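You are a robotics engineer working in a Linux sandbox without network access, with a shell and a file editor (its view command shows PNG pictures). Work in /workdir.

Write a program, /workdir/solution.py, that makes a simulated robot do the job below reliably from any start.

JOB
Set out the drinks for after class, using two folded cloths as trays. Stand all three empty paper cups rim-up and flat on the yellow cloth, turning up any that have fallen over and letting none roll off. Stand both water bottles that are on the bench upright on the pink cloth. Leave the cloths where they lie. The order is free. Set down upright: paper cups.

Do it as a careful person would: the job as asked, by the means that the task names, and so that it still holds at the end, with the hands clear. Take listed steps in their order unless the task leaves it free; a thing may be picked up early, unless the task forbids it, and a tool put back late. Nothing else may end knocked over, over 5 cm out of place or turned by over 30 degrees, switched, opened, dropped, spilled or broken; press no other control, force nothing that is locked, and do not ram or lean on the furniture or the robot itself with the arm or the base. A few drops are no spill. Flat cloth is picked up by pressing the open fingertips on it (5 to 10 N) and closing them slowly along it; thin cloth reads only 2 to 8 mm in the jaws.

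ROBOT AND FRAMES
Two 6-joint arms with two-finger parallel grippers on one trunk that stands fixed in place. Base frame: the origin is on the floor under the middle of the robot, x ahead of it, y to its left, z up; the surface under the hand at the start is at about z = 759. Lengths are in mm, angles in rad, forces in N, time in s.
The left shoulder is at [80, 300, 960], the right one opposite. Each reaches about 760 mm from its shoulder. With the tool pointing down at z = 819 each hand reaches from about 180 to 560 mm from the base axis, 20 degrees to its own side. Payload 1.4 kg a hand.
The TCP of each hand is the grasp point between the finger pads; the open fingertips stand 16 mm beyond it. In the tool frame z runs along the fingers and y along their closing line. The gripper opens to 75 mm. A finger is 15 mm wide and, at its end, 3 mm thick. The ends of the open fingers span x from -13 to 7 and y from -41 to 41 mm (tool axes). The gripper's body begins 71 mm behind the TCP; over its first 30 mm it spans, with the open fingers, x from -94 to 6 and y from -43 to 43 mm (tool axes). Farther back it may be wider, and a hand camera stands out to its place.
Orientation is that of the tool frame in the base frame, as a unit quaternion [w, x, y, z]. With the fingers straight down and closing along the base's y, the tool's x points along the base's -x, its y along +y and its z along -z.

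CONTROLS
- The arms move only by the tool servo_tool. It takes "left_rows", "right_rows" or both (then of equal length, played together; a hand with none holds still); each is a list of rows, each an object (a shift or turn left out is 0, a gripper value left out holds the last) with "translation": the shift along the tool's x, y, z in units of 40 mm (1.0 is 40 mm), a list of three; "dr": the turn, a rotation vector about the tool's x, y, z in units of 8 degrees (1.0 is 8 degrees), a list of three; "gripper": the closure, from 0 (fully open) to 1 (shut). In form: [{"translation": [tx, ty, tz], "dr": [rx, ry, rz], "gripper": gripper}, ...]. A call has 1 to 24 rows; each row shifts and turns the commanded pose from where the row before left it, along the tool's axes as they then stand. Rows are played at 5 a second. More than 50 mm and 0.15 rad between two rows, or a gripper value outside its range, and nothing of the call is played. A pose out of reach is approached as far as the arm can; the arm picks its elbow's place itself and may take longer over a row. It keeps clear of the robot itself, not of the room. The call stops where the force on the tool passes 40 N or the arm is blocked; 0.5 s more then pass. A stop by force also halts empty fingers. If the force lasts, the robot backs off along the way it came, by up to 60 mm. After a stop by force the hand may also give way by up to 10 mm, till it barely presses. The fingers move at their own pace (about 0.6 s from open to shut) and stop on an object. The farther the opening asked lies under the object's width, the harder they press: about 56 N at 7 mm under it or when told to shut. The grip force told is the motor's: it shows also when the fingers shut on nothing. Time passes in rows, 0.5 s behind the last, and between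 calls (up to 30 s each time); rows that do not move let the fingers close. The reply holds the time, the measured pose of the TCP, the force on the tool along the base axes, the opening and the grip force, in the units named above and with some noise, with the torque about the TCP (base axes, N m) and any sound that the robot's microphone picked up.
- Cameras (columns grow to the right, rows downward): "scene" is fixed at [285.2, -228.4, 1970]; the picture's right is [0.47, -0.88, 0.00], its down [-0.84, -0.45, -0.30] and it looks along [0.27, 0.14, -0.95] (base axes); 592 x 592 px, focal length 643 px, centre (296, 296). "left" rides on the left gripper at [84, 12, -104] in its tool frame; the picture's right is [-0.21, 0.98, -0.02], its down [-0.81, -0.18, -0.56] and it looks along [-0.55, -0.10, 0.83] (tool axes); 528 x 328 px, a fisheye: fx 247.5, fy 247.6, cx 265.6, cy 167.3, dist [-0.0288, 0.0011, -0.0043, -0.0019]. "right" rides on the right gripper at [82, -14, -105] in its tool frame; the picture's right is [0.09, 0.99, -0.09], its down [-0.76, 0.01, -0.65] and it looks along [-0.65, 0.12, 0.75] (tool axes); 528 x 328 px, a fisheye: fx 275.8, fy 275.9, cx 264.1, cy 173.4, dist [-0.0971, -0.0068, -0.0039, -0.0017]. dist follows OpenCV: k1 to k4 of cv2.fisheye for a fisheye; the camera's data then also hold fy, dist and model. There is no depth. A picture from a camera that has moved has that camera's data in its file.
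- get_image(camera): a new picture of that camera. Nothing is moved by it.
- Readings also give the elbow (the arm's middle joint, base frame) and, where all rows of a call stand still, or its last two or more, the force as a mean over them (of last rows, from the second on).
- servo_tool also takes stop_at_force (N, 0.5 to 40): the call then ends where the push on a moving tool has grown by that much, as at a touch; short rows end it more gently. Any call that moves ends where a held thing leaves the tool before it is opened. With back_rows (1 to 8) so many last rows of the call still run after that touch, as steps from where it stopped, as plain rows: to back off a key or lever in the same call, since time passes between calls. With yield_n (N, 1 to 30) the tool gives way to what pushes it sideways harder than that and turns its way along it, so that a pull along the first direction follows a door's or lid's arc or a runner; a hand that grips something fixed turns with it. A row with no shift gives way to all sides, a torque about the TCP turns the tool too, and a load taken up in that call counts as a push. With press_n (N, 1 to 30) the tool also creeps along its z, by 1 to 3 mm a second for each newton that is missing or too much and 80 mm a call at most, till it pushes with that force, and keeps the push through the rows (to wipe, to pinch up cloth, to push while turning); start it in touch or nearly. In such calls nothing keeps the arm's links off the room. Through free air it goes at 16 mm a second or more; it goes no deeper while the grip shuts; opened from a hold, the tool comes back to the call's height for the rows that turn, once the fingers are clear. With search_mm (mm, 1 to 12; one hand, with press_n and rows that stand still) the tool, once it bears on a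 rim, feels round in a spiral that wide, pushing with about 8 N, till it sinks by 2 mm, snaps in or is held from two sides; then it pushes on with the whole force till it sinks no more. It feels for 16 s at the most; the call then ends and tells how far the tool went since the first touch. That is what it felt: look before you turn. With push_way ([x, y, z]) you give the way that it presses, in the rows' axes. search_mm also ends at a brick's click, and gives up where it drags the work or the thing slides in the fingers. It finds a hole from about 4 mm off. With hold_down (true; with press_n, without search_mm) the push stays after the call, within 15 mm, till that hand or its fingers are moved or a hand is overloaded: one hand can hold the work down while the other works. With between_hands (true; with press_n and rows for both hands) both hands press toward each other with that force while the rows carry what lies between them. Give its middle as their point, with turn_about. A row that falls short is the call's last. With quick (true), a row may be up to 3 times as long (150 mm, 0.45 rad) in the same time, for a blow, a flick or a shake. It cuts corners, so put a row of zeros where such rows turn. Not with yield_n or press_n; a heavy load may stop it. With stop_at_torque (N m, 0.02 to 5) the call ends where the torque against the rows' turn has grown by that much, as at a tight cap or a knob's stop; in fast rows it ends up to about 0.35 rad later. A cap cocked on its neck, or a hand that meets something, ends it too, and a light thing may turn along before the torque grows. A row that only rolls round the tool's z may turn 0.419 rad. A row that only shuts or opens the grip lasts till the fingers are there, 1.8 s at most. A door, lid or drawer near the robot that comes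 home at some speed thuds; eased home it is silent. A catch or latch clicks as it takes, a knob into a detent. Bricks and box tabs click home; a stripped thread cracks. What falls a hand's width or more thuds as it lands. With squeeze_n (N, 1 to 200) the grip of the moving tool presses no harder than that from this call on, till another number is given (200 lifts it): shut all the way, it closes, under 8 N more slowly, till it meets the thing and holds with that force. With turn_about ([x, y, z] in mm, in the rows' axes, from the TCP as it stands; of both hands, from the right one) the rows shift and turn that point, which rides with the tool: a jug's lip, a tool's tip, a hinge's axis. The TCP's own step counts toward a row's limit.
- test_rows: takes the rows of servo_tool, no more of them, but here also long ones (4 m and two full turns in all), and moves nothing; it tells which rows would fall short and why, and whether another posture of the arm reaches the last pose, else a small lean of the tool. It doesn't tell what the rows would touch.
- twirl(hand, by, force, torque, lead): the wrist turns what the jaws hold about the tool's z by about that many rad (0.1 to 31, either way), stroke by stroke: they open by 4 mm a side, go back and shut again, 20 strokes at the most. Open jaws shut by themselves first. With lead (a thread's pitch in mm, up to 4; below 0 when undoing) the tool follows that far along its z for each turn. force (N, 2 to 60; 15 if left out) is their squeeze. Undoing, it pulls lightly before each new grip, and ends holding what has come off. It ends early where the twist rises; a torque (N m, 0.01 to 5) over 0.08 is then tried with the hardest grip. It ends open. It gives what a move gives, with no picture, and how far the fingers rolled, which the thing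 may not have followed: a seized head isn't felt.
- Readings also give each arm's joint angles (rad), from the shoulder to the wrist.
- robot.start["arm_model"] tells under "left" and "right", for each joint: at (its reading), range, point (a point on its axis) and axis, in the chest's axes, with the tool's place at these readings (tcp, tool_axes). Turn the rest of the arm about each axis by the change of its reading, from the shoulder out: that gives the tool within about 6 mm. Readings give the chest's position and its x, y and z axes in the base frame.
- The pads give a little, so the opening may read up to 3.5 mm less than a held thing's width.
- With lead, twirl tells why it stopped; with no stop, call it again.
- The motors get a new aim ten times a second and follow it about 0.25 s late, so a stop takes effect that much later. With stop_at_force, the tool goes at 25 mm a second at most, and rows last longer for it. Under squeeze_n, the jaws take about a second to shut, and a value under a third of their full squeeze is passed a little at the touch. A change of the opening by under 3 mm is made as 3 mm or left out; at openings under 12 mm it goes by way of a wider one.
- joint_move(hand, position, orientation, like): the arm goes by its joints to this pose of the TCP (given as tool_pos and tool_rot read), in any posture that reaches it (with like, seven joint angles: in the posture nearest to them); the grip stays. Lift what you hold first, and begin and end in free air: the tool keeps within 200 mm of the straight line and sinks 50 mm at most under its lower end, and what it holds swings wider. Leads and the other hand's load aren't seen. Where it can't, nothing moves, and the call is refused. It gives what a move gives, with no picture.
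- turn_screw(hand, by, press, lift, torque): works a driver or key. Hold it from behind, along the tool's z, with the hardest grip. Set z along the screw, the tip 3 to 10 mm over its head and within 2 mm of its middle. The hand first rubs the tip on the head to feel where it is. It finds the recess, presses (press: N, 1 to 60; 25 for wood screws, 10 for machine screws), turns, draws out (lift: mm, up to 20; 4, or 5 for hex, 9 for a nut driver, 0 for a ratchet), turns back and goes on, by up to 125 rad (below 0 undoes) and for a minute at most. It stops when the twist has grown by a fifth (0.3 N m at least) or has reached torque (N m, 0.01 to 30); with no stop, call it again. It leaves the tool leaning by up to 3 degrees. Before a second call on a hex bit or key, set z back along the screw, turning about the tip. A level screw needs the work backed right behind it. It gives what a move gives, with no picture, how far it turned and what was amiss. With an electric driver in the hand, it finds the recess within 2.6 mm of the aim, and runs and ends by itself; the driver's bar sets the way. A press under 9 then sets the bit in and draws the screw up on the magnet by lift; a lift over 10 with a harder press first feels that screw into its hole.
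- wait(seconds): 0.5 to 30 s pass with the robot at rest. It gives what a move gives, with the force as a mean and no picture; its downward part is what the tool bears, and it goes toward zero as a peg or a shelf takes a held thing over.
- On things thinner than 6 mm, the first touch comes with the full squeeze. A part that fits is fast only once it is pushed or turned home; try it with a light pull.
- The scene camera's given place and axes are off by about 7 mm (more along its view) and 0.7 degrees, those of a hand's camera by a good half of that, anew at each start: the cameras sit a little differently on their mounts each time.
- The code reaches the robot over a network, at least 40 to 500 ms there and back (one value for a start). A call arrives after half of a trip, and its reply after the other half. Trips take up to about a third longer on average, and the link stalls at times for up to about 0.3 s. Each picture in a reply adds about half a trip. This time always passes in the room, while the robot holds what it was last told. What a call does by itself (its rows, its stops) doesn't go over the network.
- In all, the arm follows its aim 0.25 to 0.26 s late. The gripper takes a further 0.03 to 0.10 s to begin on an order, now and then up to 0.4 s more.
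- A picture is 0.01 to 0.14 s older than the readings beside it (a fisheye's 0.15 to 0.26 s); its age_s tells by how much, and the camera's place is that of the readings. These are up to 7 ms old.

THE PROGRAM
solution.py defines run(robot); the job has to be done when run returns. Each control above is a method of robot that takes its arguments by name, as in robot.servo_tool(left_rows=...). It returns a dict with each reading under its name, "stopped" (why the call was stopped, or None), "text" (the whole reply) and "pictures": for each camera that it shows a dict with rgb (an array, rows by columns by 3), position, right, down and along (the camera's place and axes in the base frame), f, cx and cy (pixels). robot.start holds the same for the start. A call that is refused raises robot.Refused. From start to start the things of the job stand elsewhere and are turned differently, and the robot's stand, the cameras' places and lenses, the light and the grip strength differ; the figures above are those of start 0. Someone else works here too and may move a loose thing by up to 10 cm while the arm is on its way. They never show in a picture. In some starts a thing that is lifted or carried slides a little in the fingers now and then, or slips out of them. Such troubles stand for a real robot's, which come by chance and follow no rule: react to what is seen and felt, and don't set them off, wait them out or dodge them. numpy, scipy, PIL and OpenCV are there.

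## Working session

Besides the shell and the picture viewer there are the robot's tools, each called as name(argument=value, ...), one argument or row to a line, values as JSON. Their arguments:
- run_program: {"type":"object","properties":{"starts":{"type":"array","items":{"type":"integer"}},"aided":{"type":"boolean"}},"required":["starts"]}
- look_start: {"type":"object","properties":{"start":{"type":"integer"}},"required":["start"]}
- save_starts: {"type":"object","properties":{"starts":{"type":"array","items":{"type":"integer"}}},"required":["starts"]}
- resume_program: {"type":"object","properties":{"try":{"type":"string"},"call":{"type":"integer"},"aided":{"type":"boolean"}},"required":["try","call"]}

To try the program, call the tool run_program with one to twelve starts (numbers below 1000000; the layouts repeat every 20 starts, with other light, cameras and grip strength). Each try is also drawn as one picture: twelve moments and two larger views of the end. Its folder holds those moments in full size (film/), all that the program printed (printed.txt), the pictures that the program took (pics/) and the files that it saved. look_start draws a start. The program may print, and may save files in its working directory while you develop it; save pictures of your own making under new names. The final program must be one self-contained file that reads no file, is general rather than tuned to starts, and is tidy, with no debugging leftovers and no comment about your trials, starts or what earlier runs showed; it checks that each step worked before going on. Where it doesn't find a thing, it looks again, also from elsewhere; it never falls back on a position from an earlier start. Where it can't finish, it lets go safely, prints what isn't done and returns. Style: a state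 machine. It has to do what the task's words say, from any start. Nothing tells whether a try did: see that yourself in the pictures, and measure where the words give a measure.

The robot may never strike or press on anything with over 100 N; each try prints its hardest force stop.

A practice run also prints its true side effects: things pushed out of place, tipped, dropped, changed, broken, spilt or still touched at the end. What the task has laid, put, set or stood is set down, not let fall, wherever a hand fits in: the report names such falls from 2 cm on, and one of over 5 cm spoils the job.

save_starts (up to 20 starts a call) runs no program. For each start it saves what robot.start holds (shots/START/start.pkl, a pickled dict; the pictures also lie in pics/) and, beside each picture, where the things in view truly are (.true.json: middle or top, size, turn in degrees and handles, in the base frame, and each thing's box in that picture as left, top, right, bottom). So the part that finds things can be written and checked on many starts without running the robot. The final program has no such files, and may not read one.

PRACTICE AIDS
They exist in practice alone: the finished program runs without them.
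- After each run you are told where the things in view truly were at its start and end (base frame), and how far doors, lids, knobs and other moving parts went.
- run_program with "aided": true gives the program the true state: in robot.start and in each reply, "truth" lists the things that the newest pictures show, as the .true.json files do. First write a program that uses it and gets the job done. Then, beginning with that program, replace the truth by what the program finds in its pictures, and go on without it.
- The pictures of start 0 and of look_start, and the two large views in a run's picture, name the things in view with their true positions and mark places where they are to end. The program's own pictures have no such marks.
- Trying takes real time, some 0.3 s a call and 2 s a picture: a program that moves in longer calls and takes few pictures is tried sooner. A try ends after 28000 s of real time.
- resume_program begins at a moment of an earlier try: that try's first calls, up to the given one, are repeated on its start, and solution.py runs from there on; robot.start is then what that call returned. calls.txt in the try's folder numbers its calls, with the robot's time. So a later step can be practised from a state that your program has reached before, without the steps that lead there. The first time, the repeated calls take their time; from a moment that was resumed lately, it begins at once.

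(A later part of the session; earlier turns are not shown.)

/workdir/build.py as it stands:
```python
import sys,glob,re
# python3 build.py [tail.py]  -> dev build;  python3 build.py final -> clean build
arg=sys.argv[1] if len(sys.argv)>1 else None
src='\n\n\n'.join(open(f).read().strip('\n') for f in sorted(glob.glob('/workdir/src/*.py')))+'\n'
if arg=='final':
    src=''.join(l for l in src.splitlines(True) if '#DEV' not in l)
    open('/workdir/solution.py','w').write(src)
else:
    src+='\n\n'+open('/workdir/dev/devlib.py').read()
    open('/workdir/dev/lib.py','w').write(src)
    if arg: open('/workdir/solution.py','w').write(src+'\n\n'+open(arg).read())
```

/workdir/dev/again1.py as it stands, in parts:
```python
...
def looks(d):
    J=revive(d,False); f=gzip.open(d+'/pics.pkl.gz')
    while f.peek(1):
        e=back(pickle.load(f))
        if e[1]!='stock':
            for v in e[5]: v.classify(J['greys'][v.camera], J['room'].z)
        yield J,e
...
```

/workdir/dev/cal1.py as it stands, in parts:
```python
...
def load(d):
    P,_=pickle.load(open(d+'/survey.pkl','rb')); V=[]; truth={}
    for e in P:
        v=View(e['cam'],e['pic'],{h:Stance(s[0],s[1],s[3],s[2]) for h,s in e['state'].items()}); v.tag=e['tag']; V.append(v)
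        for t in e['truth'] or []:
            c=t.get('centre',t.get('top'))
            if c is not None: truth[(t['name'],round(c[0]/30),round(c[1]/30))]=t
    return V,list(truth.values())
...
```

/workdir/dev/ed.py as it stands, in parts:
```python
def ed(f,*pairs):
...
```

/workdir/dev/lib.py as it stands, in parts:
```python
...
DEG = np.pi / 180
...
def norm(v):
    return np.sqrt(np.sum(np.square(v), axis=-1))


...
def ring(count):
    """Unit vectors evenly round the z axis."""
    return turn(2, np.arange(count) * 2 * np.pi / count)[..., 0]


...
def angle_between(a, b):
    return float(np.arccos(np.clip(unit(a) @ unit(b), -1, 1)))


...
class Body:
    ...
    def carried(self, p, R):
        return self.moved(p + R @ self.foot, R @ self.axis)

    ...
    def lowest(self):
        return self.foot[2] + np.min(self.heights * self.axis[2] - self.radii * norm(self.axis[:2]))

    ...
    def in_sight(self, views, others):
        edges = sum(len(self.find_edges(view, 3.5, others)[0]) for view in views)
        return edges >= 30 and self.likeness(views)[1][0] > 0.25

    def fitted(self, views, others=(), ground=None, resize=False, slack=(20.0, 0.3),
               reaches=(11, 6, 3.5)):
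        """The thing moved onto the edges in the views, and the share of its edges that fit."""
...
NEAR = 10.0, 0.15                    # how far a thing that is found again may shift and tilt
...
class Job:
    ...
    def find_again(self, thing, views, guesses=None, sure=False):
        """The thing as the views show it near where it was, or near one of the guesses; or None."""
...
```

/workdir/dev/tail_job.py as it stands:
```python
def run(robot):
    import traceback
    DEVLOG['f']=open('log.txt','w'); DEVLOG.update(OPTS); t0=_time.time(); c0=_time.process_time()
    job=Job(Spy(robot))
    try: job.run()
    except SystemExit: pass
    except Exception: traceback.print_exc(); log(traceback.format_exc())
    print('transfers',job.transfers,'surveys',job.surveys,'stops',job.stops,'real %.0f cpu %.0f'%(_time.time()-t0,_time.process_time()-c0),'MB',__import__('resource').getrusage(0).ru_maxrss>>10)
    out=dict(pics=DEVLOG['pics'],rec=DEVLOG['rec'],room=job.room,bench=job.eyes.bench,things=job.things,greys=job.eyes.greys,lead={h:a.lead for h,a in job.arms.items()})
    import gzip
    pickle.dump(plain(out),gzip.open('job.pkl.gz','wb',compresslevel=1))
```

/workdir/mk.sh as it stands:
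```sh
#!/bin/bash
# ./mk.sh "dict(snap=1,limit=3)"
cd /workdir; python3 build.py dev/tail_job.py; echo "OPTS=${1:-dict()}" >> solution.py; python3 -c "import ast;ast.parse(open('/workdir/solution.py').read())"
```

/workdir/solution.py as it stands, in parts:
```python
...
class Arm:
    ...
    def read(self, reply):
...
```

```bash
cd /workdir && cat src/60_room.py; cat dev/again1.py; cat /tmp/ag.py; cat dev/ed.py
```

```text
# ------------------------------------------------------------ surroundings

class Cloth:
    """A folded cloth: the height of its top, and how far inside its outline a place lies."""

    CELL, HALF = 1.5, 150.0

    def __init__(self, colour, views, around, bench_z):
        self.colour = colour
        self.z = self.top(views, around, bench_z)
        points = level_grid(around - self.HALF, around + self.HALF, self.CELL, self.z)
        cloth, bench = colour_shares(views, points, [colour], [DARK])
        _, blob, stats, _ = cv2.connectedComponentsWithStats(
            ((cloth > 2.5 * bench) & (cloth > 0.15)).astype(np.uint8))
        stats[0] = 0
        inside = ndimage.binary_fill_holes(blob == np.argmax(stats[:, 4]))
        self.inset_map = self.CELL * (ndimage.distance_transform_edt(inside)
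                                      - ndimage.distance_transform_edt(~inside))
        self.middle, self.angle = points[inside].mean(0)[:2], 0.0
        self.corner = around - self.HALF - self.middle

    @classmethod
    def find(cls, colour, views, bench_z):
        points = level_grid(*WORK_AREA, 8.0, bench_z + 10)
        share = ndimage.uniform_filter(colour_shares(views, points, [colour])[0], 19)
        if share.max() < 0.3:
            return None
        return cls(colour, views, points.reshape(-1, 3)[np.argmax(share), :2], bench_z)

    def top(self, views, around, bench_z):
        """The height at which the views agree best on the cloth's pattern."""
        levels, agreement = bench_z + np.arange(2, 34, 1.5), []
        for z in levels:
            points, patterns = level_grid(around - 45, around + 45, self.CELL, z), []
            for view in views:
                uv = view.project(points).astype(np.float32)
                shown = cv2.erode((view.at(view.colours, uv) == self.colour).astype(np.uint8),
                                  np.ones((9, 9), np.uint8))
                grey = cv2.remap(view.grey, uv, None, cv2.INTER_LINEAR).astype(np.float32) + 1
                patterns.append(shown * (cv2.GaussianBlur(grey, (0, 0), 1)
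                                         / cv2.GaussianBlur(grey, (0, 0), 3) - 1))
            agreement.append(np.sum(np.sum(patterns, 0) ** 2) - np.sum(np.square(patterns)))
        best = np.argmax(agreement[1:-1]) + 1
        return levels[best] + 1.5 * np.clip(vertex(*agreement[best - 1:best + 2]), -1, 1)

    def inset(self, points):
        own = (np.atleast_2d(points)[..., :2] - self.middle) @ turn(2, self.angle)[:2, :2]
        return sample(self.inset_map, (own - self.corner) / self.CELL)

    def followed(self, views):
        """The cloth where the views show it now: itself, unless it has been moved."""
        step, half, reach = 3.0, 120, 111
        views = [view for view in views if unit(view.p - np.r_[self.middle, self.z])[2] > 0.5]
        points = level_grid(self.middle - half - reach, self.middle + half + reach, step, self.z)
        cloth, bench = colour_shares(views, points, [self.colour], [DARK])
        if np.sum((cloth > 0.3) & (self.inset(points) < -14)) * step ** 2 < 1200:
            return self
        shown = (cloth - 0.4 * bench).astype(np.float32)
        near = level_grid(self.middle - half, self.middle + half, step, self.z)
        best, most = self, shown[self.inset(points) > 0].sum() + 700 / step ** 2
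        for angle in np.arange(-90, 90, 3) * DEG:
            other = copy.copy(self)
            other.angle += angle
            fit = cv2.matchTemplate(shown, (other.inset(near) > 0).astype(np.float32), cv2.TM_CCORR)
            _, score, _, cell = cv2.minMaxLoc(fit)
            if score > most:
                other.middle = self.middle + step * np.array(cell) - reach
                best, most = other, score
        if best is not self: log('   CLOTH MOVED', self.colour, best.middle - self.middle, (best.angle - self.angle) / DEG)  #DEV
        return best


class Clutter:
    """All else on the bench: the space that no picture shows to be empty."""

    LOW, HIGH, CELL, TALLEST = np.array([100.0, -820.0]), np.array([1060.0, 820.0]), 10.0, 200.0
    SURVEYED, OVERHANG = 690.0, 40.0

    def __init__(self, views, bench, cloths, things):
        self.z = bench.z
        floor = level_grid(self.LOW, self.HIGH, self.CELL, bench.z)
        points = np.array([floor + h * UP for h in np.arange(0, self.TALLEST, self.CELL)])
        fine = level_grid(self.LOW, self.HIGH, self.CELL / 4, bench.z + 6)
        solid, empty, littered, bare = 0, 0, 0, 0
        for view in views:
            known = np.zeros(view.grey.shape, np.uint8)
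            for thing in things:
                view.hull(known, thing.shell(6, 16))
            unknown = (cv2.dilate(known, np.ones((7, 7), np.uint8)) == 0) & (view.clear > 0)
            other = ~np.isin(view.colours, [HIDDEN, DARK, YELLOW, PINK])
            uv = view.project(points)
            solid += view.at(other & unknown, uv).astype(np.int8)
            empty += view.at(~other & unknown, uv).astype(np.int8)
            _, blob, stats, _ = cv2.connectedComponentsWithStats(other.astype(np.uint8))
            litter = other & (stats[:, 2:4].max(1) > 9)[blob]
            litter = cv2.dilate(litter.astype(np.uint8), np.ones((7, 7), np.uint8)) > 0
            uv, sharp = view.project(fine), norm(fine - view.p) < 2.6 * view.f[0]
            littered += sharp * view.at(litter & unknown, uv).astype(int)
            bare += sharp * view.at(~litter & unknown & (view.colours == DARK), uv).astype(int)
        taken = (solid >= 3) & (empty <= 0.15 * solid)
        footprint = ndimage.binary_opening(taken[1] & taken[2] | taken[3] & taken[4])
        taken[4:] &= ndimage.distance_transform_edt(~footprint) * self.CELL <= self.OVERHANG
        parts, _ = ndimage.label(taken, np.ones((3, 3, 3)))
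        taken &= np.isin(parts, parts[:3][taken[:3]])
        taken[:2] = False
        taken |= np.abs(points[..., 1]) > self.SURVEYED
        self.taken = taken  #DEV
        self.gaps = self.CELL * (ndimage.distance_transform_edt(
            np.pad(~taken, [(0, 8), (0, 0), (0, 0)], constant_values=True)) - 0.5)
        free = ~ndimage.binary_opening(littered > 0.6 * bare, np.ones((3, 3))) & bench.proven(fine)
        for cloth in cloths:
            free &= cloth.inset(fine) < -5
        self.bare = self.CELL / 4 * ndimage.distance_transform_edt(free)

    def distance(self, points):
        return sample(self.gaps, (points - np.r_[self.LOW, self.z]) / self.CELL)

    def bare_around(self, points):
        """How far the bench is bare round these places."""
        return sample(self.bare, (points[..., :2] - self.LOW) / (self.CELL / 4))


class Room:
    """What stays put, and how near an arm comes to it and to the loose things."""

    # Corners of the stand, the shoulders, the trunk and the other arm, as the left arm meets them.
    ROBOT = (180, 445, 880), (140, 380, 1040), (140, 100, np.inf), (400, -220, np.inf)

    def __init__(self, models, z, cloths):
        self.models, self.z, self.cloths, self.clutter = models, z, cloths, None

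    def ground(self, points):
        """The height of what lies under these places."""
        heights = np.full(len(points), self.z)
        for cloth in self.cloths.values():
            heights[cloth.inset(points) > 0] = cloth.z
        return heights

    def balls(self, hand, q, width):
        """Balls round the arm at true joint angles, least margins included; the arm's come last."""
        places, axes = links(hand, q)
        fingers = [[x, side * (width + thick) / 2, z, thick / 2 + 3]
                   for z, edge, thick in FINGER[:-1] for side in (-1, 1)
                   for x in np.linspace(FINGER_EDGE - thick / 3, edge + thick / 3,
                                        2 + int(-edge / 19))]
        tool = np.vstack([fingers, hand_balls(self.models[hand].mount[0]) + [0, 0, 0, 5]])
        centres, radii = arm_balls(places)
        return (np.concatenate([places[-1][..., None, :] + tool[:, :3] @ transposed(axes[-1]),
                                centres], -2), np.r_[tool[:, 3], radii + 8])

    def distance(self, hand, points):
        """From the clutter, the cloths, the robot's body and the other arm at its rest."""
        x, y, z = np.moveaxis(points * [1, SIDE[hand], 1], -1, 0)
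        gaps = [np.max([x - front, y - side, z - top], 0) for front, side, top in self.ROBOT]
        gaps.append(self.clutter.distance(points))
        for cloth in self.cloths.values():
            gaps.append(np.maximum(z - cloth.z, -cloth.inset(points)))
        return np.min(gaps, 0)
import sys,glob; sys.path.insert(0,'/workdir/dev')
from lib import *
import gzip
DEVLOG['quiet']=True
def back(o):
    if isinstance(o, dict): return {k: back(v) for k, v in o.items()}
    if isinstance(o, list): return [back(v) for v in o]
    if isinstance(o, tuple):
        if o[0] == '__S': return Stance(*o[1])
        x = object.__new__(globals()[o[1]]); x.__dict__.update(back(o[2])); return x
    return o
def looks(d):
    J=revive(d,False); f=gzip.open(d+'/pics.pkl.gz')
    while f.peek(1):
        e=back(pickle.load(f))
        if e[1]!='stock':
            for v in e[5]: v.classify(J['greys'][v.camera], J['room'].z)
        yield J,e
if __name__=='__main__':
  rows=[]
  for d in sum([sorted(glob.glob('/workdir/runs/'+a)) for a in sys.argv[2:]],[]):
    R=[]; good=[]
    for J,(n,state,thing,seen,things,views,truth,tool) in looks(d):
        if state=='stock' or not truth: continue
        held=[seen] if state in('lift','carry') else []
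        for t in things:
            others=[o for o in things if o is not t]+held
            T=[x for x in truth if x['name'].endswith(t.NAME)]
            if not T: continue
            x=min(T,key=lambda x:norm(t.middle-x['centre']))
            if norm(t.middle-x['centre'])>30 or not t.in_sight(views,others): continue
            g=J['room'].z if J['room'].ground(t.middle[None])[0]==J['room'].z and t.lowest()<J['room'].z+12 else t.lowest()
            t0=t.resting(t.middle[:2],t.axis,g)
            V=[(t,0),t.fitted(views,others,slack=NEAR),t0.fitted(views,others,g,slack=NEAR),t0.fitted(views,others,g,slack=(2,.02),reaches=(4,3.5))]
            R.append((d.split('/')[-1],n,state,t.NAME,np.array([b.middle-x['centre'] for b,_ in V]),np.array([s for _,s in V]),np.array([b.tilt/DEG-x['tilt'] for b,_ in V])))
    if R:
        off=np.median([r[4][1] for r in R],0); rows+=[r[:4]+(r[4]-off,)+r[5:] for r in R]
  pickle.dump(rows,open(sys.argv[1],'wb'))
import pickle,numpy as np
np.set_printoptions(suppress=True,precision=1,linewidth=200)
R=pickle.load(open('/tmp/ag0.pkl','rb'))+pickle.load(open('/tmp/ag1.pkl','rb'))
for name in('cup','bottle'):
  for lg in (0,1):
    r=[x for x in R if x[3]==name and (x[2]=='let_go')==lg]; E=np.linalg.norm([x[4] for x in r],axis=2); S=np.array([x[5] for x in r]); T=abs(np.array([x[6] for x in r])); k=np.arange(len(r)); print(name,lg,len(r))
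    for nm,c in [('prior',0*k),('free',0*k+1),('ground',0*k+2),('stay',0*k+3)]+[('mix%.2f'%m,np.where(S[:,2]>S[:,3]+m,2,3)) for m in(.04,.08,.12)]:
        print('  ',nm,np.percentile(E[k,c],[50,90,99,100]),np.percentile(T[k,c],[50,90,99,100]))
def ed(f,*pairs):
    import glob
    f=glob.glob('/workdir/src/%s*'%f)[0] if f[0].isdigit() else f
    s=open(f).read()
    for a,b in zip(pairs[::2],pairs[1::2]):
        if isinstance(a,tuple):
            i=s.index(a[0]); j=s.index(a[1],i+1) if a[1] else len(s); s=s[:i]+b+s[j:]
        else:
            assert s.count(a)==1,(s.count(a),a); s=s.replace(a,b)
    open(f,'w').write(s)
```

```bash
cd /workdir && cp -r src /tmp/src_020 && cat > /tmp/e.py <<'EOF'
import sys; sys.path.insert(0,'/workdir/dev')
from ed import ed
ed('80',
'NEAR = 10.0, 0.15                    # how far a thing that is found again may shift and tilt\n',
'STILL, NEAR = (2.0, 0.02), (10.0, 0.15)      # how far a thing found again may shift and tilt\n',
('    def find_again(', '        likeness = max('),
'''    def find_again(self, thing, views, guesses=None, untouched=False, sure=False):
        """The thing as the views show it near where it was, or near one of the guesses; or None."""
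        others, ground = self.others(thing), self.room.under(thing) if untouched else None
        seen, share = (thing.fitted(views, others, ground, slack=STILL, reaches=(4, 3.5))
                       if untouched else thing.fitted(views, others, slack=NEAR))
        first = share  #DEV
        if share < 0.72:
            guesses = guesses or [thing, *(thing.carried(12 * way, np.eye(3)) for way in ring(6))]
            rough, _ = max((guess.fitted(views, others, ground, slack=NEAR) for guess in guesses),
                           key=lambda fit: fit[1] - 0.1 * angle_between(fit[0].axis, thing.axis))
            better = rough.fitted(views, others, ground, slack=NEAR, reaches=(6, 3.5))
            if better[1] > share + 0.06 + 0.1 * angle_between(rough.axis, thing.axis):
                seen, share = better
''',
'seen = self.find_again(self.things[index], views)','seen = self.find_again(self.things[index], views, untouched=True)',
'''                continue
            seen = self.find_again(thing, views)
''','''                continue
            seen = self.find_again(thing, views, untouched=True)
''')
ed('60','''    def balls(self, hand, q, width):''','''    def under(self, thing):
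        """The height at which a thing rests."""
        on_bench = thing.lowest() < self.z + 12 and self.ground(thing.middle[None])[0] == self.z
        return self.z if on_bench else thing.lowest()

    def balls(self, hand, q, width):''')
EOF
python3 /tmp/e.py && python3 build.py && cat > dev/again2.py <<'EOF'
import sys,glob; sys.path.insert(0,'/workdir/dev')
from again1 import *
import lib
lib.keep=lambda *a:None
rows=[]
for d in sum([sorted(glob.glob('/workdir/runs/'+a)) for a in sys.argv[2:]],[]):
    R=[]
    for J,(n,state,thing,seen,things,views,truth,tool) in looks(d):
        if state in('stock','let_go') or not truth: continue
        held=[seen] if state in('lift','carry') else []
        job=object.__new__(Job); job.room=J['room']; job.things=things; job.held=None
        for t in things:
            others=[o for o in things if o is not t]+held
            job.others=lambda th:others
            T=[x for x in truth if x['name'].endswith(t.NAME)]
            if not T: continue
            x=min(T,key=lambda x:norm(t.middle-x['centre']))
            if norm(t.middle-x['centre'])>30 or not t.in_sight(views,others): continue
            V=[t,job.find_again(t,views),job.find_again(t,views,untouched=True)]
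            R.append((d.split('/')[-1],n,state,t.NAME,np.array([b.middle-x['centre'] if b else [np.nan]*3 for b in V]),np.array([b.tilt/DEG-x['tilt'] if b else np.nan for b in V])))
    if R:
        off=np.nanmedian([r[4][1] for r in R],0); rows+=[r[:4]+(r[4]-off,)+r[5:] for r in R]
pickle.dump(rows,open(sys.argv[1],'wb'))
EOF
ls runs | grep '^020'; (timeout 550 python3 dev/again2.py /tmp/b0.pkl '020*5417*' '020*1409*' > /tmp/b0.txt 2>&1 &  timeout 550 python3 dev/again2.py /tmp/b1.pkl '020*4412*' '020*2416*' > /tmp/b1.txt 2>&1; wait); tail -3 /tmp/b0.txt /tmp/b1.txt
```

```text
020_start1409
020_start2416
020_start3413
020_start418
020_start4412
020_start5417
020_start6411
020_start7408
020_start8402
020_start9405tail: option used in invalid context -- 3
```

```bash
cd /workdir && cat /tmp/b0.txt /tmp/b1.txt | tail -5; cat > /tmp/ag2.py <<'EOF'
import pickle,numpy as np
np.set_printoptions(suppress=True,precision=1,linewidth=200)
R=pickle.load(open('/tmp/b0.pkl','rb'))+pickle.load(open('/tmp/b1.pkl','rb'))
for name in('cup','bottle'):
    r=[x for x in R if x[3]==name]; E=np.linalg.norm([x[4] for x in r],axis=2); T=abs(np.array([x[5] for x in r])); print(name,len(r))
    for c,nm in enumerate(['prior','old','new']):
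        print('  ',nm,np.isnan(E[:,c]).sum(),np.nanpercentile(E[:,c],[50,90,99,100]),np.nanpercentile(T[:,c],[50,90,99,100]))
    for x,e in zip(r,E):
        if not e[2]<7: print(x[:3],x[4],x[5])
EOF
python3 /tmp/ag2.py | head -70
```

```text
cup 264
   prior 0 [0.8 1.3 2.5 7.5] [0.3 0.6 0.8 1. ]
   old 0 [0.9 2.4 3.9 4.1] [0.4 1.  1.3 1.6]
   new 0 [0.8 1.5 2.4 2.4] [0.4 0.7 0.8 1.3]
bottle 174
   prior 0 [1.6 4.7 6.4 6.4] [0.3 0.6 1.1 1.1]
   old 0 [ 1.3  3.5  7.9 13.3] [0.4 1.1 2.2 5.2]
   new 0 [1.3 4.5 6.6 6.6] [0.3 0.6 1.  1. ]
```

```bash
cd /workdir && ./mk.sh "dict(snap=0,limit=18,stock=1)" && python3 -c "import ast;ast.parse(open('solution.py').read())" && df -h /workdir | tail -1 && du -sh runs
```

```text
/dev/vda        252G   14G   68G  17% /
12G	runs
```

run_program(
  starts=[520,541,563,584,606,627,650,674,695,719],
  aided=true,
)

```text
start 520: the program ran to its end; ended at 902 s after 454 calls; force stops 0; side effects: none; picture: runs/021_start520/film.png
truly, at the start (base frame, mm): paper cup middle [582.0, -20.0, 816.0], turned 87.0 degrees; folded cleaning cloth middle [460.0, 22.0, 768.0]; paper cup middle [634.0, -396.0, 798.0], turned 18.0 degrees; paper cup middle [653.0, -93.0, 813.0], turned 178.0 degrees; water bottle middle [601.0, 50.0, 865.0], turned 80.0 degrees; folded cleaning cloth middle [520.0, 257.0, 768.0]; water bottle middle [650.0, -276.0, 865.0], turned 143.0 degrees; chalk block middle [556.0, -451.0, 778.0], turned -48.0 degrees; lid middle [650.0, -276.0, 968.0], turned 143.0 degrees; lid middle [601.0, 50.0, 968.0], turned 80.0 degrees; silver collar handle middle [787.0, 176.0, 781.0], turned to -0.0 degrees (shut 0.0, open 42.0); spring collar middle [783.0, 197.0, 776.0], turned 139.0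 degrees
truly, at the end (base frame, mm): paper cup middle [514.0, 74.0, 828.0], turned 83.0 degrees; folded cleaning cloth middle [461.0, 22.0, 767.0]; paper cup middle [414.0, 31.0, 829.0], turned 52.0 degrees; paper cup middle [502.0, -35.0, 828.0], turned -138.0 degrees; water bottle middle [510.0, 295.0, 878.0], turned 104.0 degrees; folded cleaning cloth middle [520.0, 257.0, 767.0]; water bottle middle [533.0, 209.0, 873.0], turned -5.0 degrees; lid middle [508.0, 293.0, 981.0], turned 104.0 degrees; lid middle [532.0, 204.0, 976.0], turned -5.0 degrees; chalk block middle [556.0, -451.0, 778.0], turned -48.0 degrees
truly, parts that move: silver collar handle turns from 0 (shut) to 42 (open) degrees: -0 at the start, -0 to -0 on the way, -0 at the end; silver collar handle turns from 0 (shut) to 42 (open) degrees: -0 at the start, -0 to -0 on the way, -0 at the end; silver collar handle turns from 0 (shut) to 42 (open) degrees: -0 at the start, -0 to -0 on the way, -0 at the end; silver collar handle turns from 0 (shut) to 42 (open) degrees: 0 at the start, 0 to 0 on the way, 0 at the end; silver collar handle turns from 0 (shut) to 42 (open) degrees: -0 at the start, -0 to -0 on the way, -0 at the end; cream box front latch turns from 0 (shut) to 100 (open) degrees: 30 at the start, 30 to 30 on the way, 30 at the end; grey lid handle slides from 0 (shut) to 12 (open) mm: -0 at the start, -0 to -0 on the way, -0 at the end
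The step 'let_go' broke off: out of reach
Done: 3 of 3 cups stand on the yellow cloth.
Done: 2 of 2 bottles stand on the pink cloth.
END [('b', 1.9, 18), ('c', 2.1, -4), ('b', 2.7, 16), ('c', 1.2, -1), ('c', 1.4, 5)]
transfers 6 surveys 3 stops 1 real 1232 cpu 94 MB 285

start 541: the program ran to its end; ended at 506 s after 338 calls; force stops 0; side effects: none; picture: runs/021_start541/film.png
truly, at the start (base frame, mm): paper cup middle [545.0, 320.0, 800.0], turned 73.0 degrees; folded cleaning cloth middle [384.0, 350.0, 770.0]; paper cup middle [567.0, -121.0, 800.0], turned 76.0 degrees; paper cup middle [694.0, 39.0, 819.0], turned 77.0 degrees; water bottle middle [627.0, 261.0, 867.0], turned 13.0 degrees; folded cleaning cloth middle [438.0, -28.0, 770.0]; water bottle middle [681.0, -143.0, 867.0], turned -138.0 degrees; chalk block middle [626.0, -353.0, 781.0], turned 0.0 degrees; lid middle [681.0, -143.0, 971.0], turned -138.0 degrees; plate post middle [644.0, 759.0, 846.0], turned -43.0 degrees
truly, at the end (base frame, mm): paper cup middle [336.0, 343.0, 834.0], turned 3.0 degrees; folded cleaning cloth middle [385.0, 350.0, 769.0]; paper cup middle [426.0, 408.0, 834.0], turned -158.0 degrees; paper cup middle [435.0, 302.0, 835.0], turned 152.0 degrees; water bottle middle [417.0, 9.0, 879.0], turned -33.0 degrees; folded cleaning cloth middle [438.0, -28.0, 769.0]; water bottle middle [464.0, -71.0, 876.0], turned -123.0 degrees; lid middle [463.0, -70.0, 979.0], turned -123.0 degrees; chalk block middle [626.0, -353.0, 781.0], turned 0.0 degrees; lid middle [417.0, 10.0, 982.0], turned -33.0 degrees
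truly, parts that move: silver collar handle turns from 0 (shut) to 42 (open) degrees: -0 at the start, -0 to -0 on the way, -0 at the end; silver collar handle turns from 0 (shut) to 42 (open) degrees: -0 at the start, -0 to -0 on the way, -0 at the end; silver collar handle turns from 0 (shut) to 42 (open) degrees: 0 at the start, 0 to 0 on the way, 0 at the end; cream box front latch turns from 0 (shut) to 100 (open) degrees: 30 at the start, 30 to 30 on the way, 30 at the end; silver collar handle turns from 0 (shut) to 42 (open) degrees: -0 at the start, -0 to -0 on the way, -0 at the end; silver collar handle turns from 0 (shut) to 42 (open) degrees: -0 at the start, -0 to -0 on the way, -0 at the end; grey lid handle slides from 0 (shut) to 12 (open) mm: -0 at the start, -0 to -0 on the way, -0 at the end
Done: 3 of 3 cups stand on the yellow cloth.
Done: 2 of 2 bottles stand on the pink cloth.
END [('c', 1.2, 2), ('c', 1.7, -2), ('b', 1.2, 13), ('b', 0.8, 20), ('c', 1.4, 0)]
transfers 5 surveys 2 stops 0 real 703 cpu 53 MB 285

start 563: the program ran to its end; ended at 613 s after 381 calls; force stops 0; side effects: none; picture: runs/021_start563/film.png
truly, at the start (base frame, mm): 
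truly, at the end (base frame, mm): 
truly, parts that move: silver collar handle turns from 0 (shut) to 42 (open) degrees: -0 at the start, -0 to -0 on the way, -0 at the end; silver collar handle turns from 0 (shut) to 42 (open) degrees: -0 at the start, -0 to -0 on the way, -0 at the end; silver collar handle turns from 0 (shut) to 42 (open) degrees: -0 at the start, -0 to -0 on the way, -0 at the end; silver collar handle turns from 0 (shut) to 42 (open) degrees: 0 at the start, 0 to 0 on the way, 0 at the end; cream box front latch turns from 0 (shut) to 100 (open) degrees: 30 at the start, 30 to 30 on the way, 30 at the end; silver collar handle turns from 0 (shut) to 42 (open) degrees: -0 at the start, -0 to -0 on the way, -0 at the end
Done: 3 of 3 cups stand on the yellow cloth.
Done: 2 of 2 bottles stand on the pink cloth.
END [('b', 1.0, 13), ('b', 2.1, 17), ('c', 0.3, 0), ('c', 1.1, -2), ('c', 1.3, 0)]
transfers 6 surveys 2 stops 0 real 879 cpu 84 MB 286

start 584: the program ran to its end; ended at 757 s after 420 calls; force stops 0; side effects: none; picture: runs/021_start584/film.png
truly, at the start (base frame, mm): paper cup middle [532.0, 184.0, 808.0], turned -98.0 degrees; folded cleaning cloth middle [405.0, -23.0, 777.0]; paper cup middle [741.0, -182.0, 807.0], turned -137.0 degrees; paper cup middle [658.0, -15.0, 821.0], turned 168.0 degrees; water bottle middle [633.0, 156.0, 874.0], turned 84.0 degrees; folded cleaning cloth middle [472.0, 404.0, 777.0]; water bottle middle [660.0, -120.0, 874.0], turned -3.0 degrees; chalk block middle [616.0, -280.0, 788.0], turned 44.0 degrees; lid middle [633.0, 156.0, 978.0], turned 84.0 degrees; lid middle [660.0, -120.0, 978.0], turned -3.0 degrees; silver collar handle middle [789.0, 260.0,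 790.0], turned to -0.0 degrees (shut 0.0, open 42.0); spring collar middle [784.0, 281.0, 785.0], turned 139.0 degrees; sponge middle [653.0, -646.0, 784.0]
truly, at the end (base frame, mm): paper cup middle [435.0, 39.0, 836.0], turned -24.0 degrees; folded cleaning cloth middle [406.0, -23.0, 776.0]; paper cup middle [424.0, -68.0, 837.0], turned -39.0 degrees; paper cup middle [337.0, -4.0, 836.0], turned -149.0 degrees; water bottle middle [491.0, 363.0, 886.0], turned 119.0 degrees; folded cleaning cloth middle [473.0, 404.0, 776.0]; water bottle middle [451.0, 448.0, 882.0], turned 130.0 degrees; lid middle [451.0, 452.0, 986.0], turned 130.0 degrees; lid middle [491.0, 363.0, 990.0], turned 119.0 degrees; chalk block middle [616.0, -280.0, 788.0], turned 44.0 degrees
truly, parts that move: silver collar handle turns from 0 (shut) to 42 (open) degrees: -0 at the start, -0 to -0 on the way, -0 at the end; silver collar handle turns from 0 (shut) to 42 (open) degrees: -0 at the start, -0 to -0 on the way, -0 at the end; silver collar handle turns from 0 (shut) to 42 (open) degrees: -0 at the start, -0 to -0 on the way, -0 at the end; silver collar handle turns from 0 (shut) to 42 (open) degrees: 0 at the start, 0 to 0 on the way, 0 at the end; silver collar handle turns from 0 (shut) to 42 (open) degrees: -0 at the start, -0 to -0 on the way, -0 at the end; cream box front latch turns from 0 (shut) to 100 (open) degrees: 30 at the start, 30 to 30 on the way, 30 at the end; grey lid handle slides from 0 (shut) to 12 (open) mm: -0 at the start, -0 to -0 on the way, -0 at the end; silver collar handle turns from 0 (shut) to 42 (open) degrees: -0 at the start, -0 to -0 on the way, -0 at the end
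Done: 3 of 3 cups stand on the yellow cloth.
Done: 2 of 2 bottles stand on the pink cloth.
END [('b', 2.9, 17), ('c', 2.0, 0), ('c', 1.6, 2), ('c', 1.6, 0), ('b', 0.4, 18)]
transfers 7 surveys 2 stops 0 real 1108 cpu 118 MB 284

start 606: the program ran to its end; ended at 632 s after 435 calls; force stops 0; side effects: none; picture: runs/021_start606/film.png
truly, at the start (base frame, mm): 
truly, at the end (base frame, mm): 
truly, parts that move: cream box front latch turns from 0 (shut) to 100 (open) degrees: 30 at the start, 30 to 30 on the way, 30 at the end; silver collar handle turns from 0 (shut) to 42 (open) degrees: -0 at the start, -0 to -0 on the way, -0 at the end; silver collar handle turns from 0 (shut) to 42 (open) degrees: -0 at the start, -0 to -0 on the way, -0 at the end; silver collar handle turns from 0 (shut) to 42 (open) degrees: -0 at the start, -0 to -0 on the way, -0 at the end; silver collar handle turns from 0 (shut) to 42 (open) degrees: 0 at the start, 0 to 0 on the way, 0 at the end
The step 'carry' broke off: stopped in row 5 (left hand): the held thing left the tool; the commanded pose is now the measured one
Done: 3 of 3 cups stand on the yellow cloth.
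Done: 2 of 2 bottles stand on the pink cloth.
END [('c', 3.2, 0), ('b', 0.5, 14), ('c', 0.8, 2), ('c', 1.1, 1), ('b', 3.5, 20)]
transfers 6 surveys 3 stops 1 real 843 cpu 69 MB 283

start 627: the program ran to its end; ended at 571 s after 382 calls; force stops 0; side effects: none; picture: runs/021_start627/film.png
truly, at the start (base frame, mm): paper cup middle [677.0, -123.0, 798.0], turned 23.0 degrees; folded cleaning cloth middle [444.0, -172.0, 769.0]; paper cup middle [743.0, -246.0, 813.0], turned 23.0 degrees; paper cup middle [613.0, -166.0, 812.0], turned 87.0 degrees; water bottle middle [622.0, 9.0, 866.0], turned 178.0 degrees; folded cleaning cloth middle [434.0, 355.0, 769.0]; water bottle middle [712.0, -314.0, 866.0], turned 94.0 degrees; chalk block middle [585.0, -382.0, 779.0], turned -29.0 degrees; lid middle [712.0, -314.0, 969.0], turned 94.0 degrees; cream box front latch middle [773.0, -337.0, 912.0], turned to 30.0 degrees (shut 0.0, open 100.0); lid middle [622.0, 9.0, 969.0], turned 178.0 degrees
truly, at the end (base frame, mm): paper cup middle [509.0, -149.0, 826.0], turned -88.0 degrees; folded cleaning cloth middle [445.0, -172.0, 768.0]; paper cup middle [459.0, -241.0, 826.0], turned 49.0 degrees; paper cup middle [400.0, -152.0, 826.0], turned 129.0 degrees; water bottle middle [474.0, 333.0, 878.0], turned -147.0 degrees; folded cleaning cloth middle [434.0, 355.0, 768.0]; water bottle middle [394.0, 383.0, 874.0], turned -150.0 degrees; lid middle [389.0, 386.0, 977.0], turned -150.0 degrees; lid middle [472.0, 329.0, 981.0], turned -147.0 degrees; chalk block middle [585.0, -382.0, 779.0], turned -29.0 degrees
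truly, parts that move: cream box front latch turns from 0 (shut) to 100 (open) degrees: 30 at the start, 30 to 30 on the way, 30 at the end; silver collar handle turns from 0 (shut) to 42 (open) degrees: -0 at the start, -0 to -0 on the way, -0 at the end; silver collar handle turns from 0 (shut) to 42 (open) degrees: -0 at the start, -0 to -0 on the way, -0 at the end; silver collar handle turns from 0 (shut) to 42 (open) degrees: -0 at the start, -0 to -0 on the way, -0 at the end; silver collar handle turns from 0 (shut) to 42 (open) degrees: -0 at the start, -0 to -0 on the way, -0 at the end; grey lid handle slides from 0 (shut) to 12 (open) mm: -0 at the start, -0 to -0 on the way, -0 at the end; silver collar handle turns from 0 (shut) to 42 (open) degrees: 0 at the start, 0 to 0 on the way, 0 at the end; silver collar handle turns from 0 (shut) to 42 (open) degrees: -0 at the start, -0 to -0 on the way, -0 at the end
Done: 3 of 3 cups stand on the yellow cloth.
Done: 2 of 2 bottles stand on the pink cloth.
END [('b', 2.4, 10), ('b', 3.3, 20), ('c', 1.3, 2), ('c', 1.5, 1), ('c', 2.5, -1)]
transfers 6 surveys 2 stops 0 real 833 cpu 59 MB 281

start 650: the program ran to its end; ended at 502 s after 361 calls; force stops 0; side effects: none; picture: runs/021_start650/film.png
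truly, at the start (base frame, mm): paper cup middle [711.0, 223.0, 808.0], turned 8.0 degrees; folded cleaning cloth middle [448.0, -15.0, 779.0]; paper cup middle [625.0, -138.0, 807.0], turned -120.0 degrees; paper cup middle [678.0, 28.0, 823.0], turned -55.0 degrees; water bottle middle [721.0, 134.0, 876.0], turned -76.0 degrees; folded cleaning cloth middle [418.0, 233.0, 779.0]; water bottle middle [698.0, -188.0, 876.0], turned -95.0 degrees; chalk block middle [685.0, -342.0, 790.0], turned 14.0 degrees; lid middle [698.0, -188.0, 980.0], turned -95.0 degrees; lid middle [721.0, 134.0, 980.0], turned -76.0 degrees; cream box front latch middle [820.0, -175.0, 922.0], turned to 30.0 degrees (shut 0.0, open 100.0)
truly, at the end (base frame, mm): paper cup middle [379.0, 4.0, 837.0], turned -159.0 degrees; folded cleaning cloth middle [448.0, -16.0, 778.0]; paper cup middle [469.0, -58.0, 838.0], turned -121.0 degrees; paper cup middle [477.0, 48.0, 838.0], turned -81.0 degrees; water bottle middle [446.0, 271.0, 889.0], turned -67.0 degrees; folded cleaning cloth middle [418.0, 232.0, 778.0]; water bottle middle [389.0, 197.0, 884.0], turned -3.0 degrees; lid middle [445.0, 274.0, 992.0], turned -67.0 degrees; lid middle [386.0, 193.0, 988.0], turned -3.0 degrees
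truly, parts that move: cream box front latch turns from 0 (shut) to 100 (open) degrees: 30 at the start, 30 to 30 on the way, 30 at the end; silver collar handle turns from 0 (shut) to 42 (open) degrees: -0 at the start, -0 to -0 on the way, -0 at the end; silver collar handle turns from 0 (shut) to 42 (open) degrees: -0 at the start, -0 to -0 on the way, -0 at the end; silver collar handle turns from 0 (shut) to 42 (open) degrees: -0 at the start, -0 to -0 on the way, -0 at the end; silver collar handle turns from 0 (shut) to 42 (open) degrees: -0 at the start, -0 to -0 on the way, -0 at the end; silver collar handle turns from 0 (shut) to 42 (open) degrees: 0 at the start, 0 to 0 on the way, 0 at the end; grey lid handle slides from 0 (shut) to 12 (open) mm: -0 at the start, -0 to -0 on the way, -0 at the end
Done: 3 of 3 cups stand on the yellow cloth.
Done: 2 of 2 bottles stand on the pink cloth.
END [('c', 2.1, 5), ('c', 1.8, 1), ('b', 1.8, 14), ('c', 1.2, 0), ('b', 2.6, 14)]
transfers 5 surveys 2 stops 0 real 726 cpu 52 MB 283

start 674: the program ran to its end; ended at 617 s after 380 calls; force stops 0; side effects: none; picture: runs/021_start674/film.png
truly, at the start (base frame, mm): paper cup middle [686.0, 258.0, 814.0], turned -100.0 degrees; folded cleaning cloth middle [457.0, 36.0, 764.0]; paper cup middle [650.0, -244.0, 818.0], turned -76.0 degrees; paper cup middle [673.0, -47.0, 814.0], turned 130.0 degrees; water bottle middle [659.0, 183.0, 861.0], turned -84.0 degrees; folded cleaning cloth middle [440.0, 325.0, 764.0]; water bottle middle [678.0, -182.0, 861.0], turned -71.0 degrees; chalk block middle [627.0, -325.0, 785.0], turned 23.0 degrees; lid middle [659.0, 183.0, 965.0], turned -84.0 degrees; lid middle [678.0, -182.0, 965.0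], turned -71.0 degrees; cream box front latch middle [840.0, -239.0, 907.0], turned to 30.0 degrees (shut 0.0, open 100.0)
truly, at the end (base frame, mm): paper cup middle [429.0, 76.0, 830.0], turned -146.0 degrees; folded cleaning cloth middle [457.0, 36.0, 763.0]; paper cup middle [443.0, -31.0, 829.0], turned -6.0 degrees; paper cup middle [531.0, 26.0, 831.0], turned 164.0 degrees; water bottle middle [474.0, 301.0, 873.0], turned -74.0 degrees; folded cleaning cloth middle [440.0, 325.0, 763.0]; water bottle middle [399.0, 355.0, 869.0], turned 66.0 degrees; lid middle [394.0, 358.0, 973.0], turned 66.0 degrees; lid middle [471.0, 301.0, 977.0], turned -74.0 degrees; chalk block middle [623.0, -326.0, 785.0], turned -156.0 degrees
truly, parts that move: cream box front latch turns from 0 (shut) to 100 (open) degrees: 30 at the start, 30 to 30 on the way, 30 at the end; silver collar handle turns from 0 (shut) to 42 (open) degrees: -0 at the start, -0 to -0 on the way, -0 at the end; silver collar handle turns from 0 (shut) to 42 (open) degrees: -0 at the start, -0 to -0 on the way, -0 at the end; silver collar handle turns from 0 (shut) to 42 (open) degrees: -0 at the start, -0 to -0 on the way, -0 at the end; grey lid handle slides from 0 (shut) to 12 (open) mm: -0 at the start, -0 to -0 on the way, -0 at the end; silver collar handle turns from 0 (shut) to 42 (open) degrees: 0 at the start, 0 to 0 on the way, 0 at the end; silver collar handle turns from 0 (shut) to 42 (open) degrees: -0 at the start, -0 to -0 on the way, -0 at the end
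Done: 3 of 3 cups stand on the yellow cloth.
Done: 2 of 2 bottles stand on the pink cloth.
END [('c', 1.1, 3), ('b', 2.0, 15), ('b', 3.3, 17), ('c', 1.7, -2), ('c', 1.6, 3)]
transfers 6 surveys 2 stops 0 real 880 cpu 58 MB 285

start 695: the program ran to its end; ended at 672 s after 382 calls; force stops 0; side effects: none; picture: runs/021_start695/film.png
truly, at the start (base frame, mm): paper cup middle [480.0, 152.0, 795.0], turned 43.0 degrees; folded cleaning cloth middle [339.0, -18.0, 769.0]; paper cup middle [594.0, -196.0, 795.0], turned 75.0 degrees; paper cup middle [638.0, -66.0, 820.0], turned -69.0 degrees; water bottle middle [596.0, 70.0, 866.0], turned -20.0 degrees; folded cleaning cloth middle [323.0, 412.0, 769.0]; water bottle middle [503.0, -165.0, 866.0], turned 137.0 degrees; chalk block middle [520.0, -293.0, 802.0], turned -52.0 degrees; lid middle [503.0, -165.0, 969.0], turned 137.0 degrees; lid middle [596.0, 70.0, 969.0], turned -20.0 degrees; sponge middle [568.0, -586.0, 776.0]; silver collar handle middle [790.0, 244.0, 782.0], turned to -0.0 degrees (shut 0.0, open 42.0); spring collar middle [787.0, 265.0, 777.0], turned 138.0 degrees; grey lid handle middle [777.0, -463.0, 777.0], slid to -0.0 (shut 0.0, open 12.0); box lid middle [777.0, -463.0, 770.0], turned -13.0 degrees
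truly, at the end (base frame, mm): paper cup middle [289.0, 27.0, 834.0], turned 139.0 degrees; folded cleaning cloth middle [340.0, -18.0, 767.0]; paper cup middle [301.0, -77.0, 833.0], turned -177.0 degrees; paper cup middle [385.0, -12.0, 835.0], turned -53.0 degrees; water bottle middle [282.0, 408.0, 878.0], turned 65.0 degrees; folded cleaning cloth middle [323.0, 412.0, 768.0]; water bottle middle [374.0, 416.0, 874.0], turned -137.0 degrees; lid middle [379.0, 415.0, 977.0], turned -137.0 degrees; lid middle [282.0, 408.0, 982.0], turned 65.0 degrees; chalk block middle [520.0, -293.0, 802.0], turned -52.0 degrees; sponge middle [568.0, -586.0, 776.0]
truly, parts that move: silver collar handle turns from 0 (shut) to 42 (open) degrees: -0 at the start, -0 to -0 on the way, -0 at the end; grey lid handle slides from 0 (shut) to 12 (open) mm: -0 at the start, -0 to -0 on the way, -0 at the end; silver collar handle turns from 0 (shut) to 42 (open) degrees: -0 at the start, -0 to -0 on the way, -0 at the end; silver collar handle turns from 0 (shut) to 42 (open) degrees: -0 at the start, -0 to -0 on the way, -0 at the end; silver collar handle turns from 0 (shut) to 42 (open) degrees: 0 at the start, 0 to 0 on the way, 0 at the end; cream box front latch turns from 0 (shut) to 100 (open) degrees: 30 at the start, 30 to 30 on the way, 30 at the end; silver collar handle turns from 0 (shut) to 42 (open) degrees: -0 at the start, -0 to -0 on the way, -0 at the end
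Done: 3 of 3 cups stand on the yellow cloth.
Done: 2 of 2 bottles stand on the pink cloth.
END [('b', 3.0, 13), ('c', 1.3, 6), ('c', 2.7, 3), ('c', 1.8, 6), ('b', 0.3, 18)]
transfers 6 surveys 2 stops 0 real 912 cpu 83 MB 287

start 719: the program ran to its end; ended at 553 s after 395 calls; force stops 0; side effects: none; picture: runs/021_start719/film.png
truly, at the start (base frame, mm): 
truly, at the end (base frame, mm): 
truly, parts that move: silver collar handle turns from 0 (shut) to 42 (open) degrees: -0 at the start, -0 to -0 on the way, -0 at the end; silver collar handle turns from 0 (shut) to 42 (open) degrees: -0 at the start, -0 to -0 on the way, -0 at the end; silver collar handle turns from 0 (shut) to 42 (open) degrees: 0 at the start, 0 to 0 on the way, 0 at the end; cream box front latch turns from 0 (shut) to 100 (open) degrees: 30 at the start, 30 to 30 on the way, 30 at the end; silver collar handle turns from 0 (shut) to 42 (open) degrees: -0 at the start, -0 to -0 on the way, -0 at the end; silver collar handle turns from 0 (shut) to 42 (open) degrees: -0 at the start, -0 to -0 on the way, -0 at the end; silver collar handle turns from 0 (shut) to 42 (open) degrees: -0 at the start, -0 to -0 on the way, -0 at the end
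Done: 3 of 3 cups stand on the yellow cloth.
Done: 2 of 2 bottles stand on the pink cloth.
END [('b', 1.8, 14), ('b', 3.2, 9), ('c', 1.7, 1), ('c', 1.0, 0), ('c', 2.2, -1)]
transfers 6 surveys 2 stops 0 real 802 cpu 61 MB 284
```

```bash
cd /workdir; python3 dev/sum.py '021*520' | cut -c1-220 | head -60; grep -n "broke\|reach" runs/021_start520/log.txt | head
```

```text
## 021_start520
[9] == survey
[143] T bottle left cap [600 50 866] [0. -0.01 1. ] -> [506 300 878] up
[215] carry cup [3.23 5.84 -3.31] 6.0 tilt 0.19 low -0.15 share 0.61 0.83 like 0.84 carry ERR [ 0. -0.  0.] tilt 0 [215] NOTE shifted cup [581.89 -20.11 816.39] [3.23 5.84 -3.31]
[239] T cup left rim [585 -14 813] [0. -0. 1.] -> [511 73 825] up
[316] T bottle right cap [649 -276 866] [-0.01 -0. 1. ] -> [320. 15. 866] up
carry ERR [ 3.  6. -2.] tilt 2 carry ERR [0. 3. 5.] tilt 4  look 17
[378] carry bottle [2.14 6.6 1.73] 4.15 tilt 4.52 low 7.39 share 0.66 0.76 like 0.95 carry ERR [ 2.  6. -2.] tilt 2 [399] reply: None ["right hand out of reach, approached as far as the arm can: row 1 (row 1: the arm can
[399] == recover
[401] == retire
[407] == survey
[542] survey bottle [-1.23 -14.25 -3.84] 0.76 tilt 0.29 low -0.27 share 0.95 0.95 like 0.85 
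[542] T bottle left cap [318 3.96 866] [-0.01 -0. 1. ] -> [532 211 878] up
carry ERR [3. 6. 2.] tilt 2 [594] NOTE shifted bottle [508.04 298.84 879.3 ] [3.09 6.03 0.51]
[622] withdraw bottle [-0.91 -10.09 -0.84] 1.69 tilt 1.44 low 11.31 share 0.66 0.92 like 0.86 withdraw ERR [ 0. -0.  1.] tilt 2 [622] NOTE shifted bottle [511.14 304.87 879.81] [-0.91 -10.09 -0.84]
[622] T cup right rim [653 -92 813] [-0.01 -0. 1. ] -> [498 -31 825] up
[688] T cup right rim [634 -395 799] [0.41 -0.9 0.14] -> [414 32 825] up
[760] == survey
16:[143] == reach
116:[239] == reach
206:[316] == reach
296:[399]   reply: None ["right hand out of reach, approached as far as the arm can: row 1 (row 1: the arm can't take that pose from this posture; short by 0.0 mm and 0.052 rad)"]
331:[542] == reach
432:[622] == reach
524:[688] == reach
```

```bash
cd /workdir && python3 dev/sum.py '021*674' | cut -c1-220 | head -60; cat dev/tail_job.py | head -120
```

```text
## 021_start674
[9] == survey
[126] T cup left rim [684 258 814] [-0. 0. 1.] -> [430 74 825] up
[200] T bottle left cap [658 182 861] [-0. -0. 1.] -> [476 299. 873] up
[259] T bottle right cap [677 -180 861] [0. -0.01 1. ] -> [365. -105. 861] up
[290] lift cup [-9.37 0.5 -1.71] 3.26 tilt 3.61 low -0.08 share 0.41 0.71 like 0.83 lift ERR [ 1.  0. -1.] tilt 4 [299] carry bottle [0.32 0.39 0.03] 0.24 tilt 0.49 low 28.57 share 0.42 0.42 like 0 carry ERR [ 0. -2. -0.
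[299] carry cup [-8.29 3.76 -3.56] 6.82 tilt 0.1 low -0.14 share 0.33 0.8 like 0.92 carry ERR [ 1.  1. -1.] tilt 0 [299] NOTE shifted cup [650.5 -244.02 816.92] [-8.29 3.76 -3.56]
[320] T bottle left cap [362 -101 861] [-0.01 0. 1. ] -> [399 348 873] up
[383] T cup right rim [673 -46 813] [-0. -0. 1.] -> [525 26. 825] up
[439] T cup right rim [642 -240 813] [-0. 0. 1.] -> [440 -29 825] up
[494] == survey
def run(robot):
    import traceback
    DEVLOG['f']=open('log.txt','w'); DEVLOG.update(OPTS); t0=_time.time(); c0=_time.process_time()
    job=Job(Spy(robot))
    try: job.run()
    except SystemExit: pass
    except Exception: traceback.print_exc(); log(traceback.format_exc())
    print('transfers',job.transfers,'surveys',job.surveys,'stops',job.stops,'real %.0f cpu %.0f'%(_time.time()-t0,_time.process_time()-c0),'MB',__import__('resource').getrusage(0).ru_maxrss>>10)
    out=dict(pics=DEVLOG['pics'],rec=DEVLOG['rec'],room=job.room,bench=job.eyes.bench,things=job.things,greys=job.eyes.greys,lead={h:a.lead for h,a in job.arms.items()})
    import gzip
    pickle.dump(plain(out),gzip.open('job.pkl.gz','wb',compresslevel=1))
```

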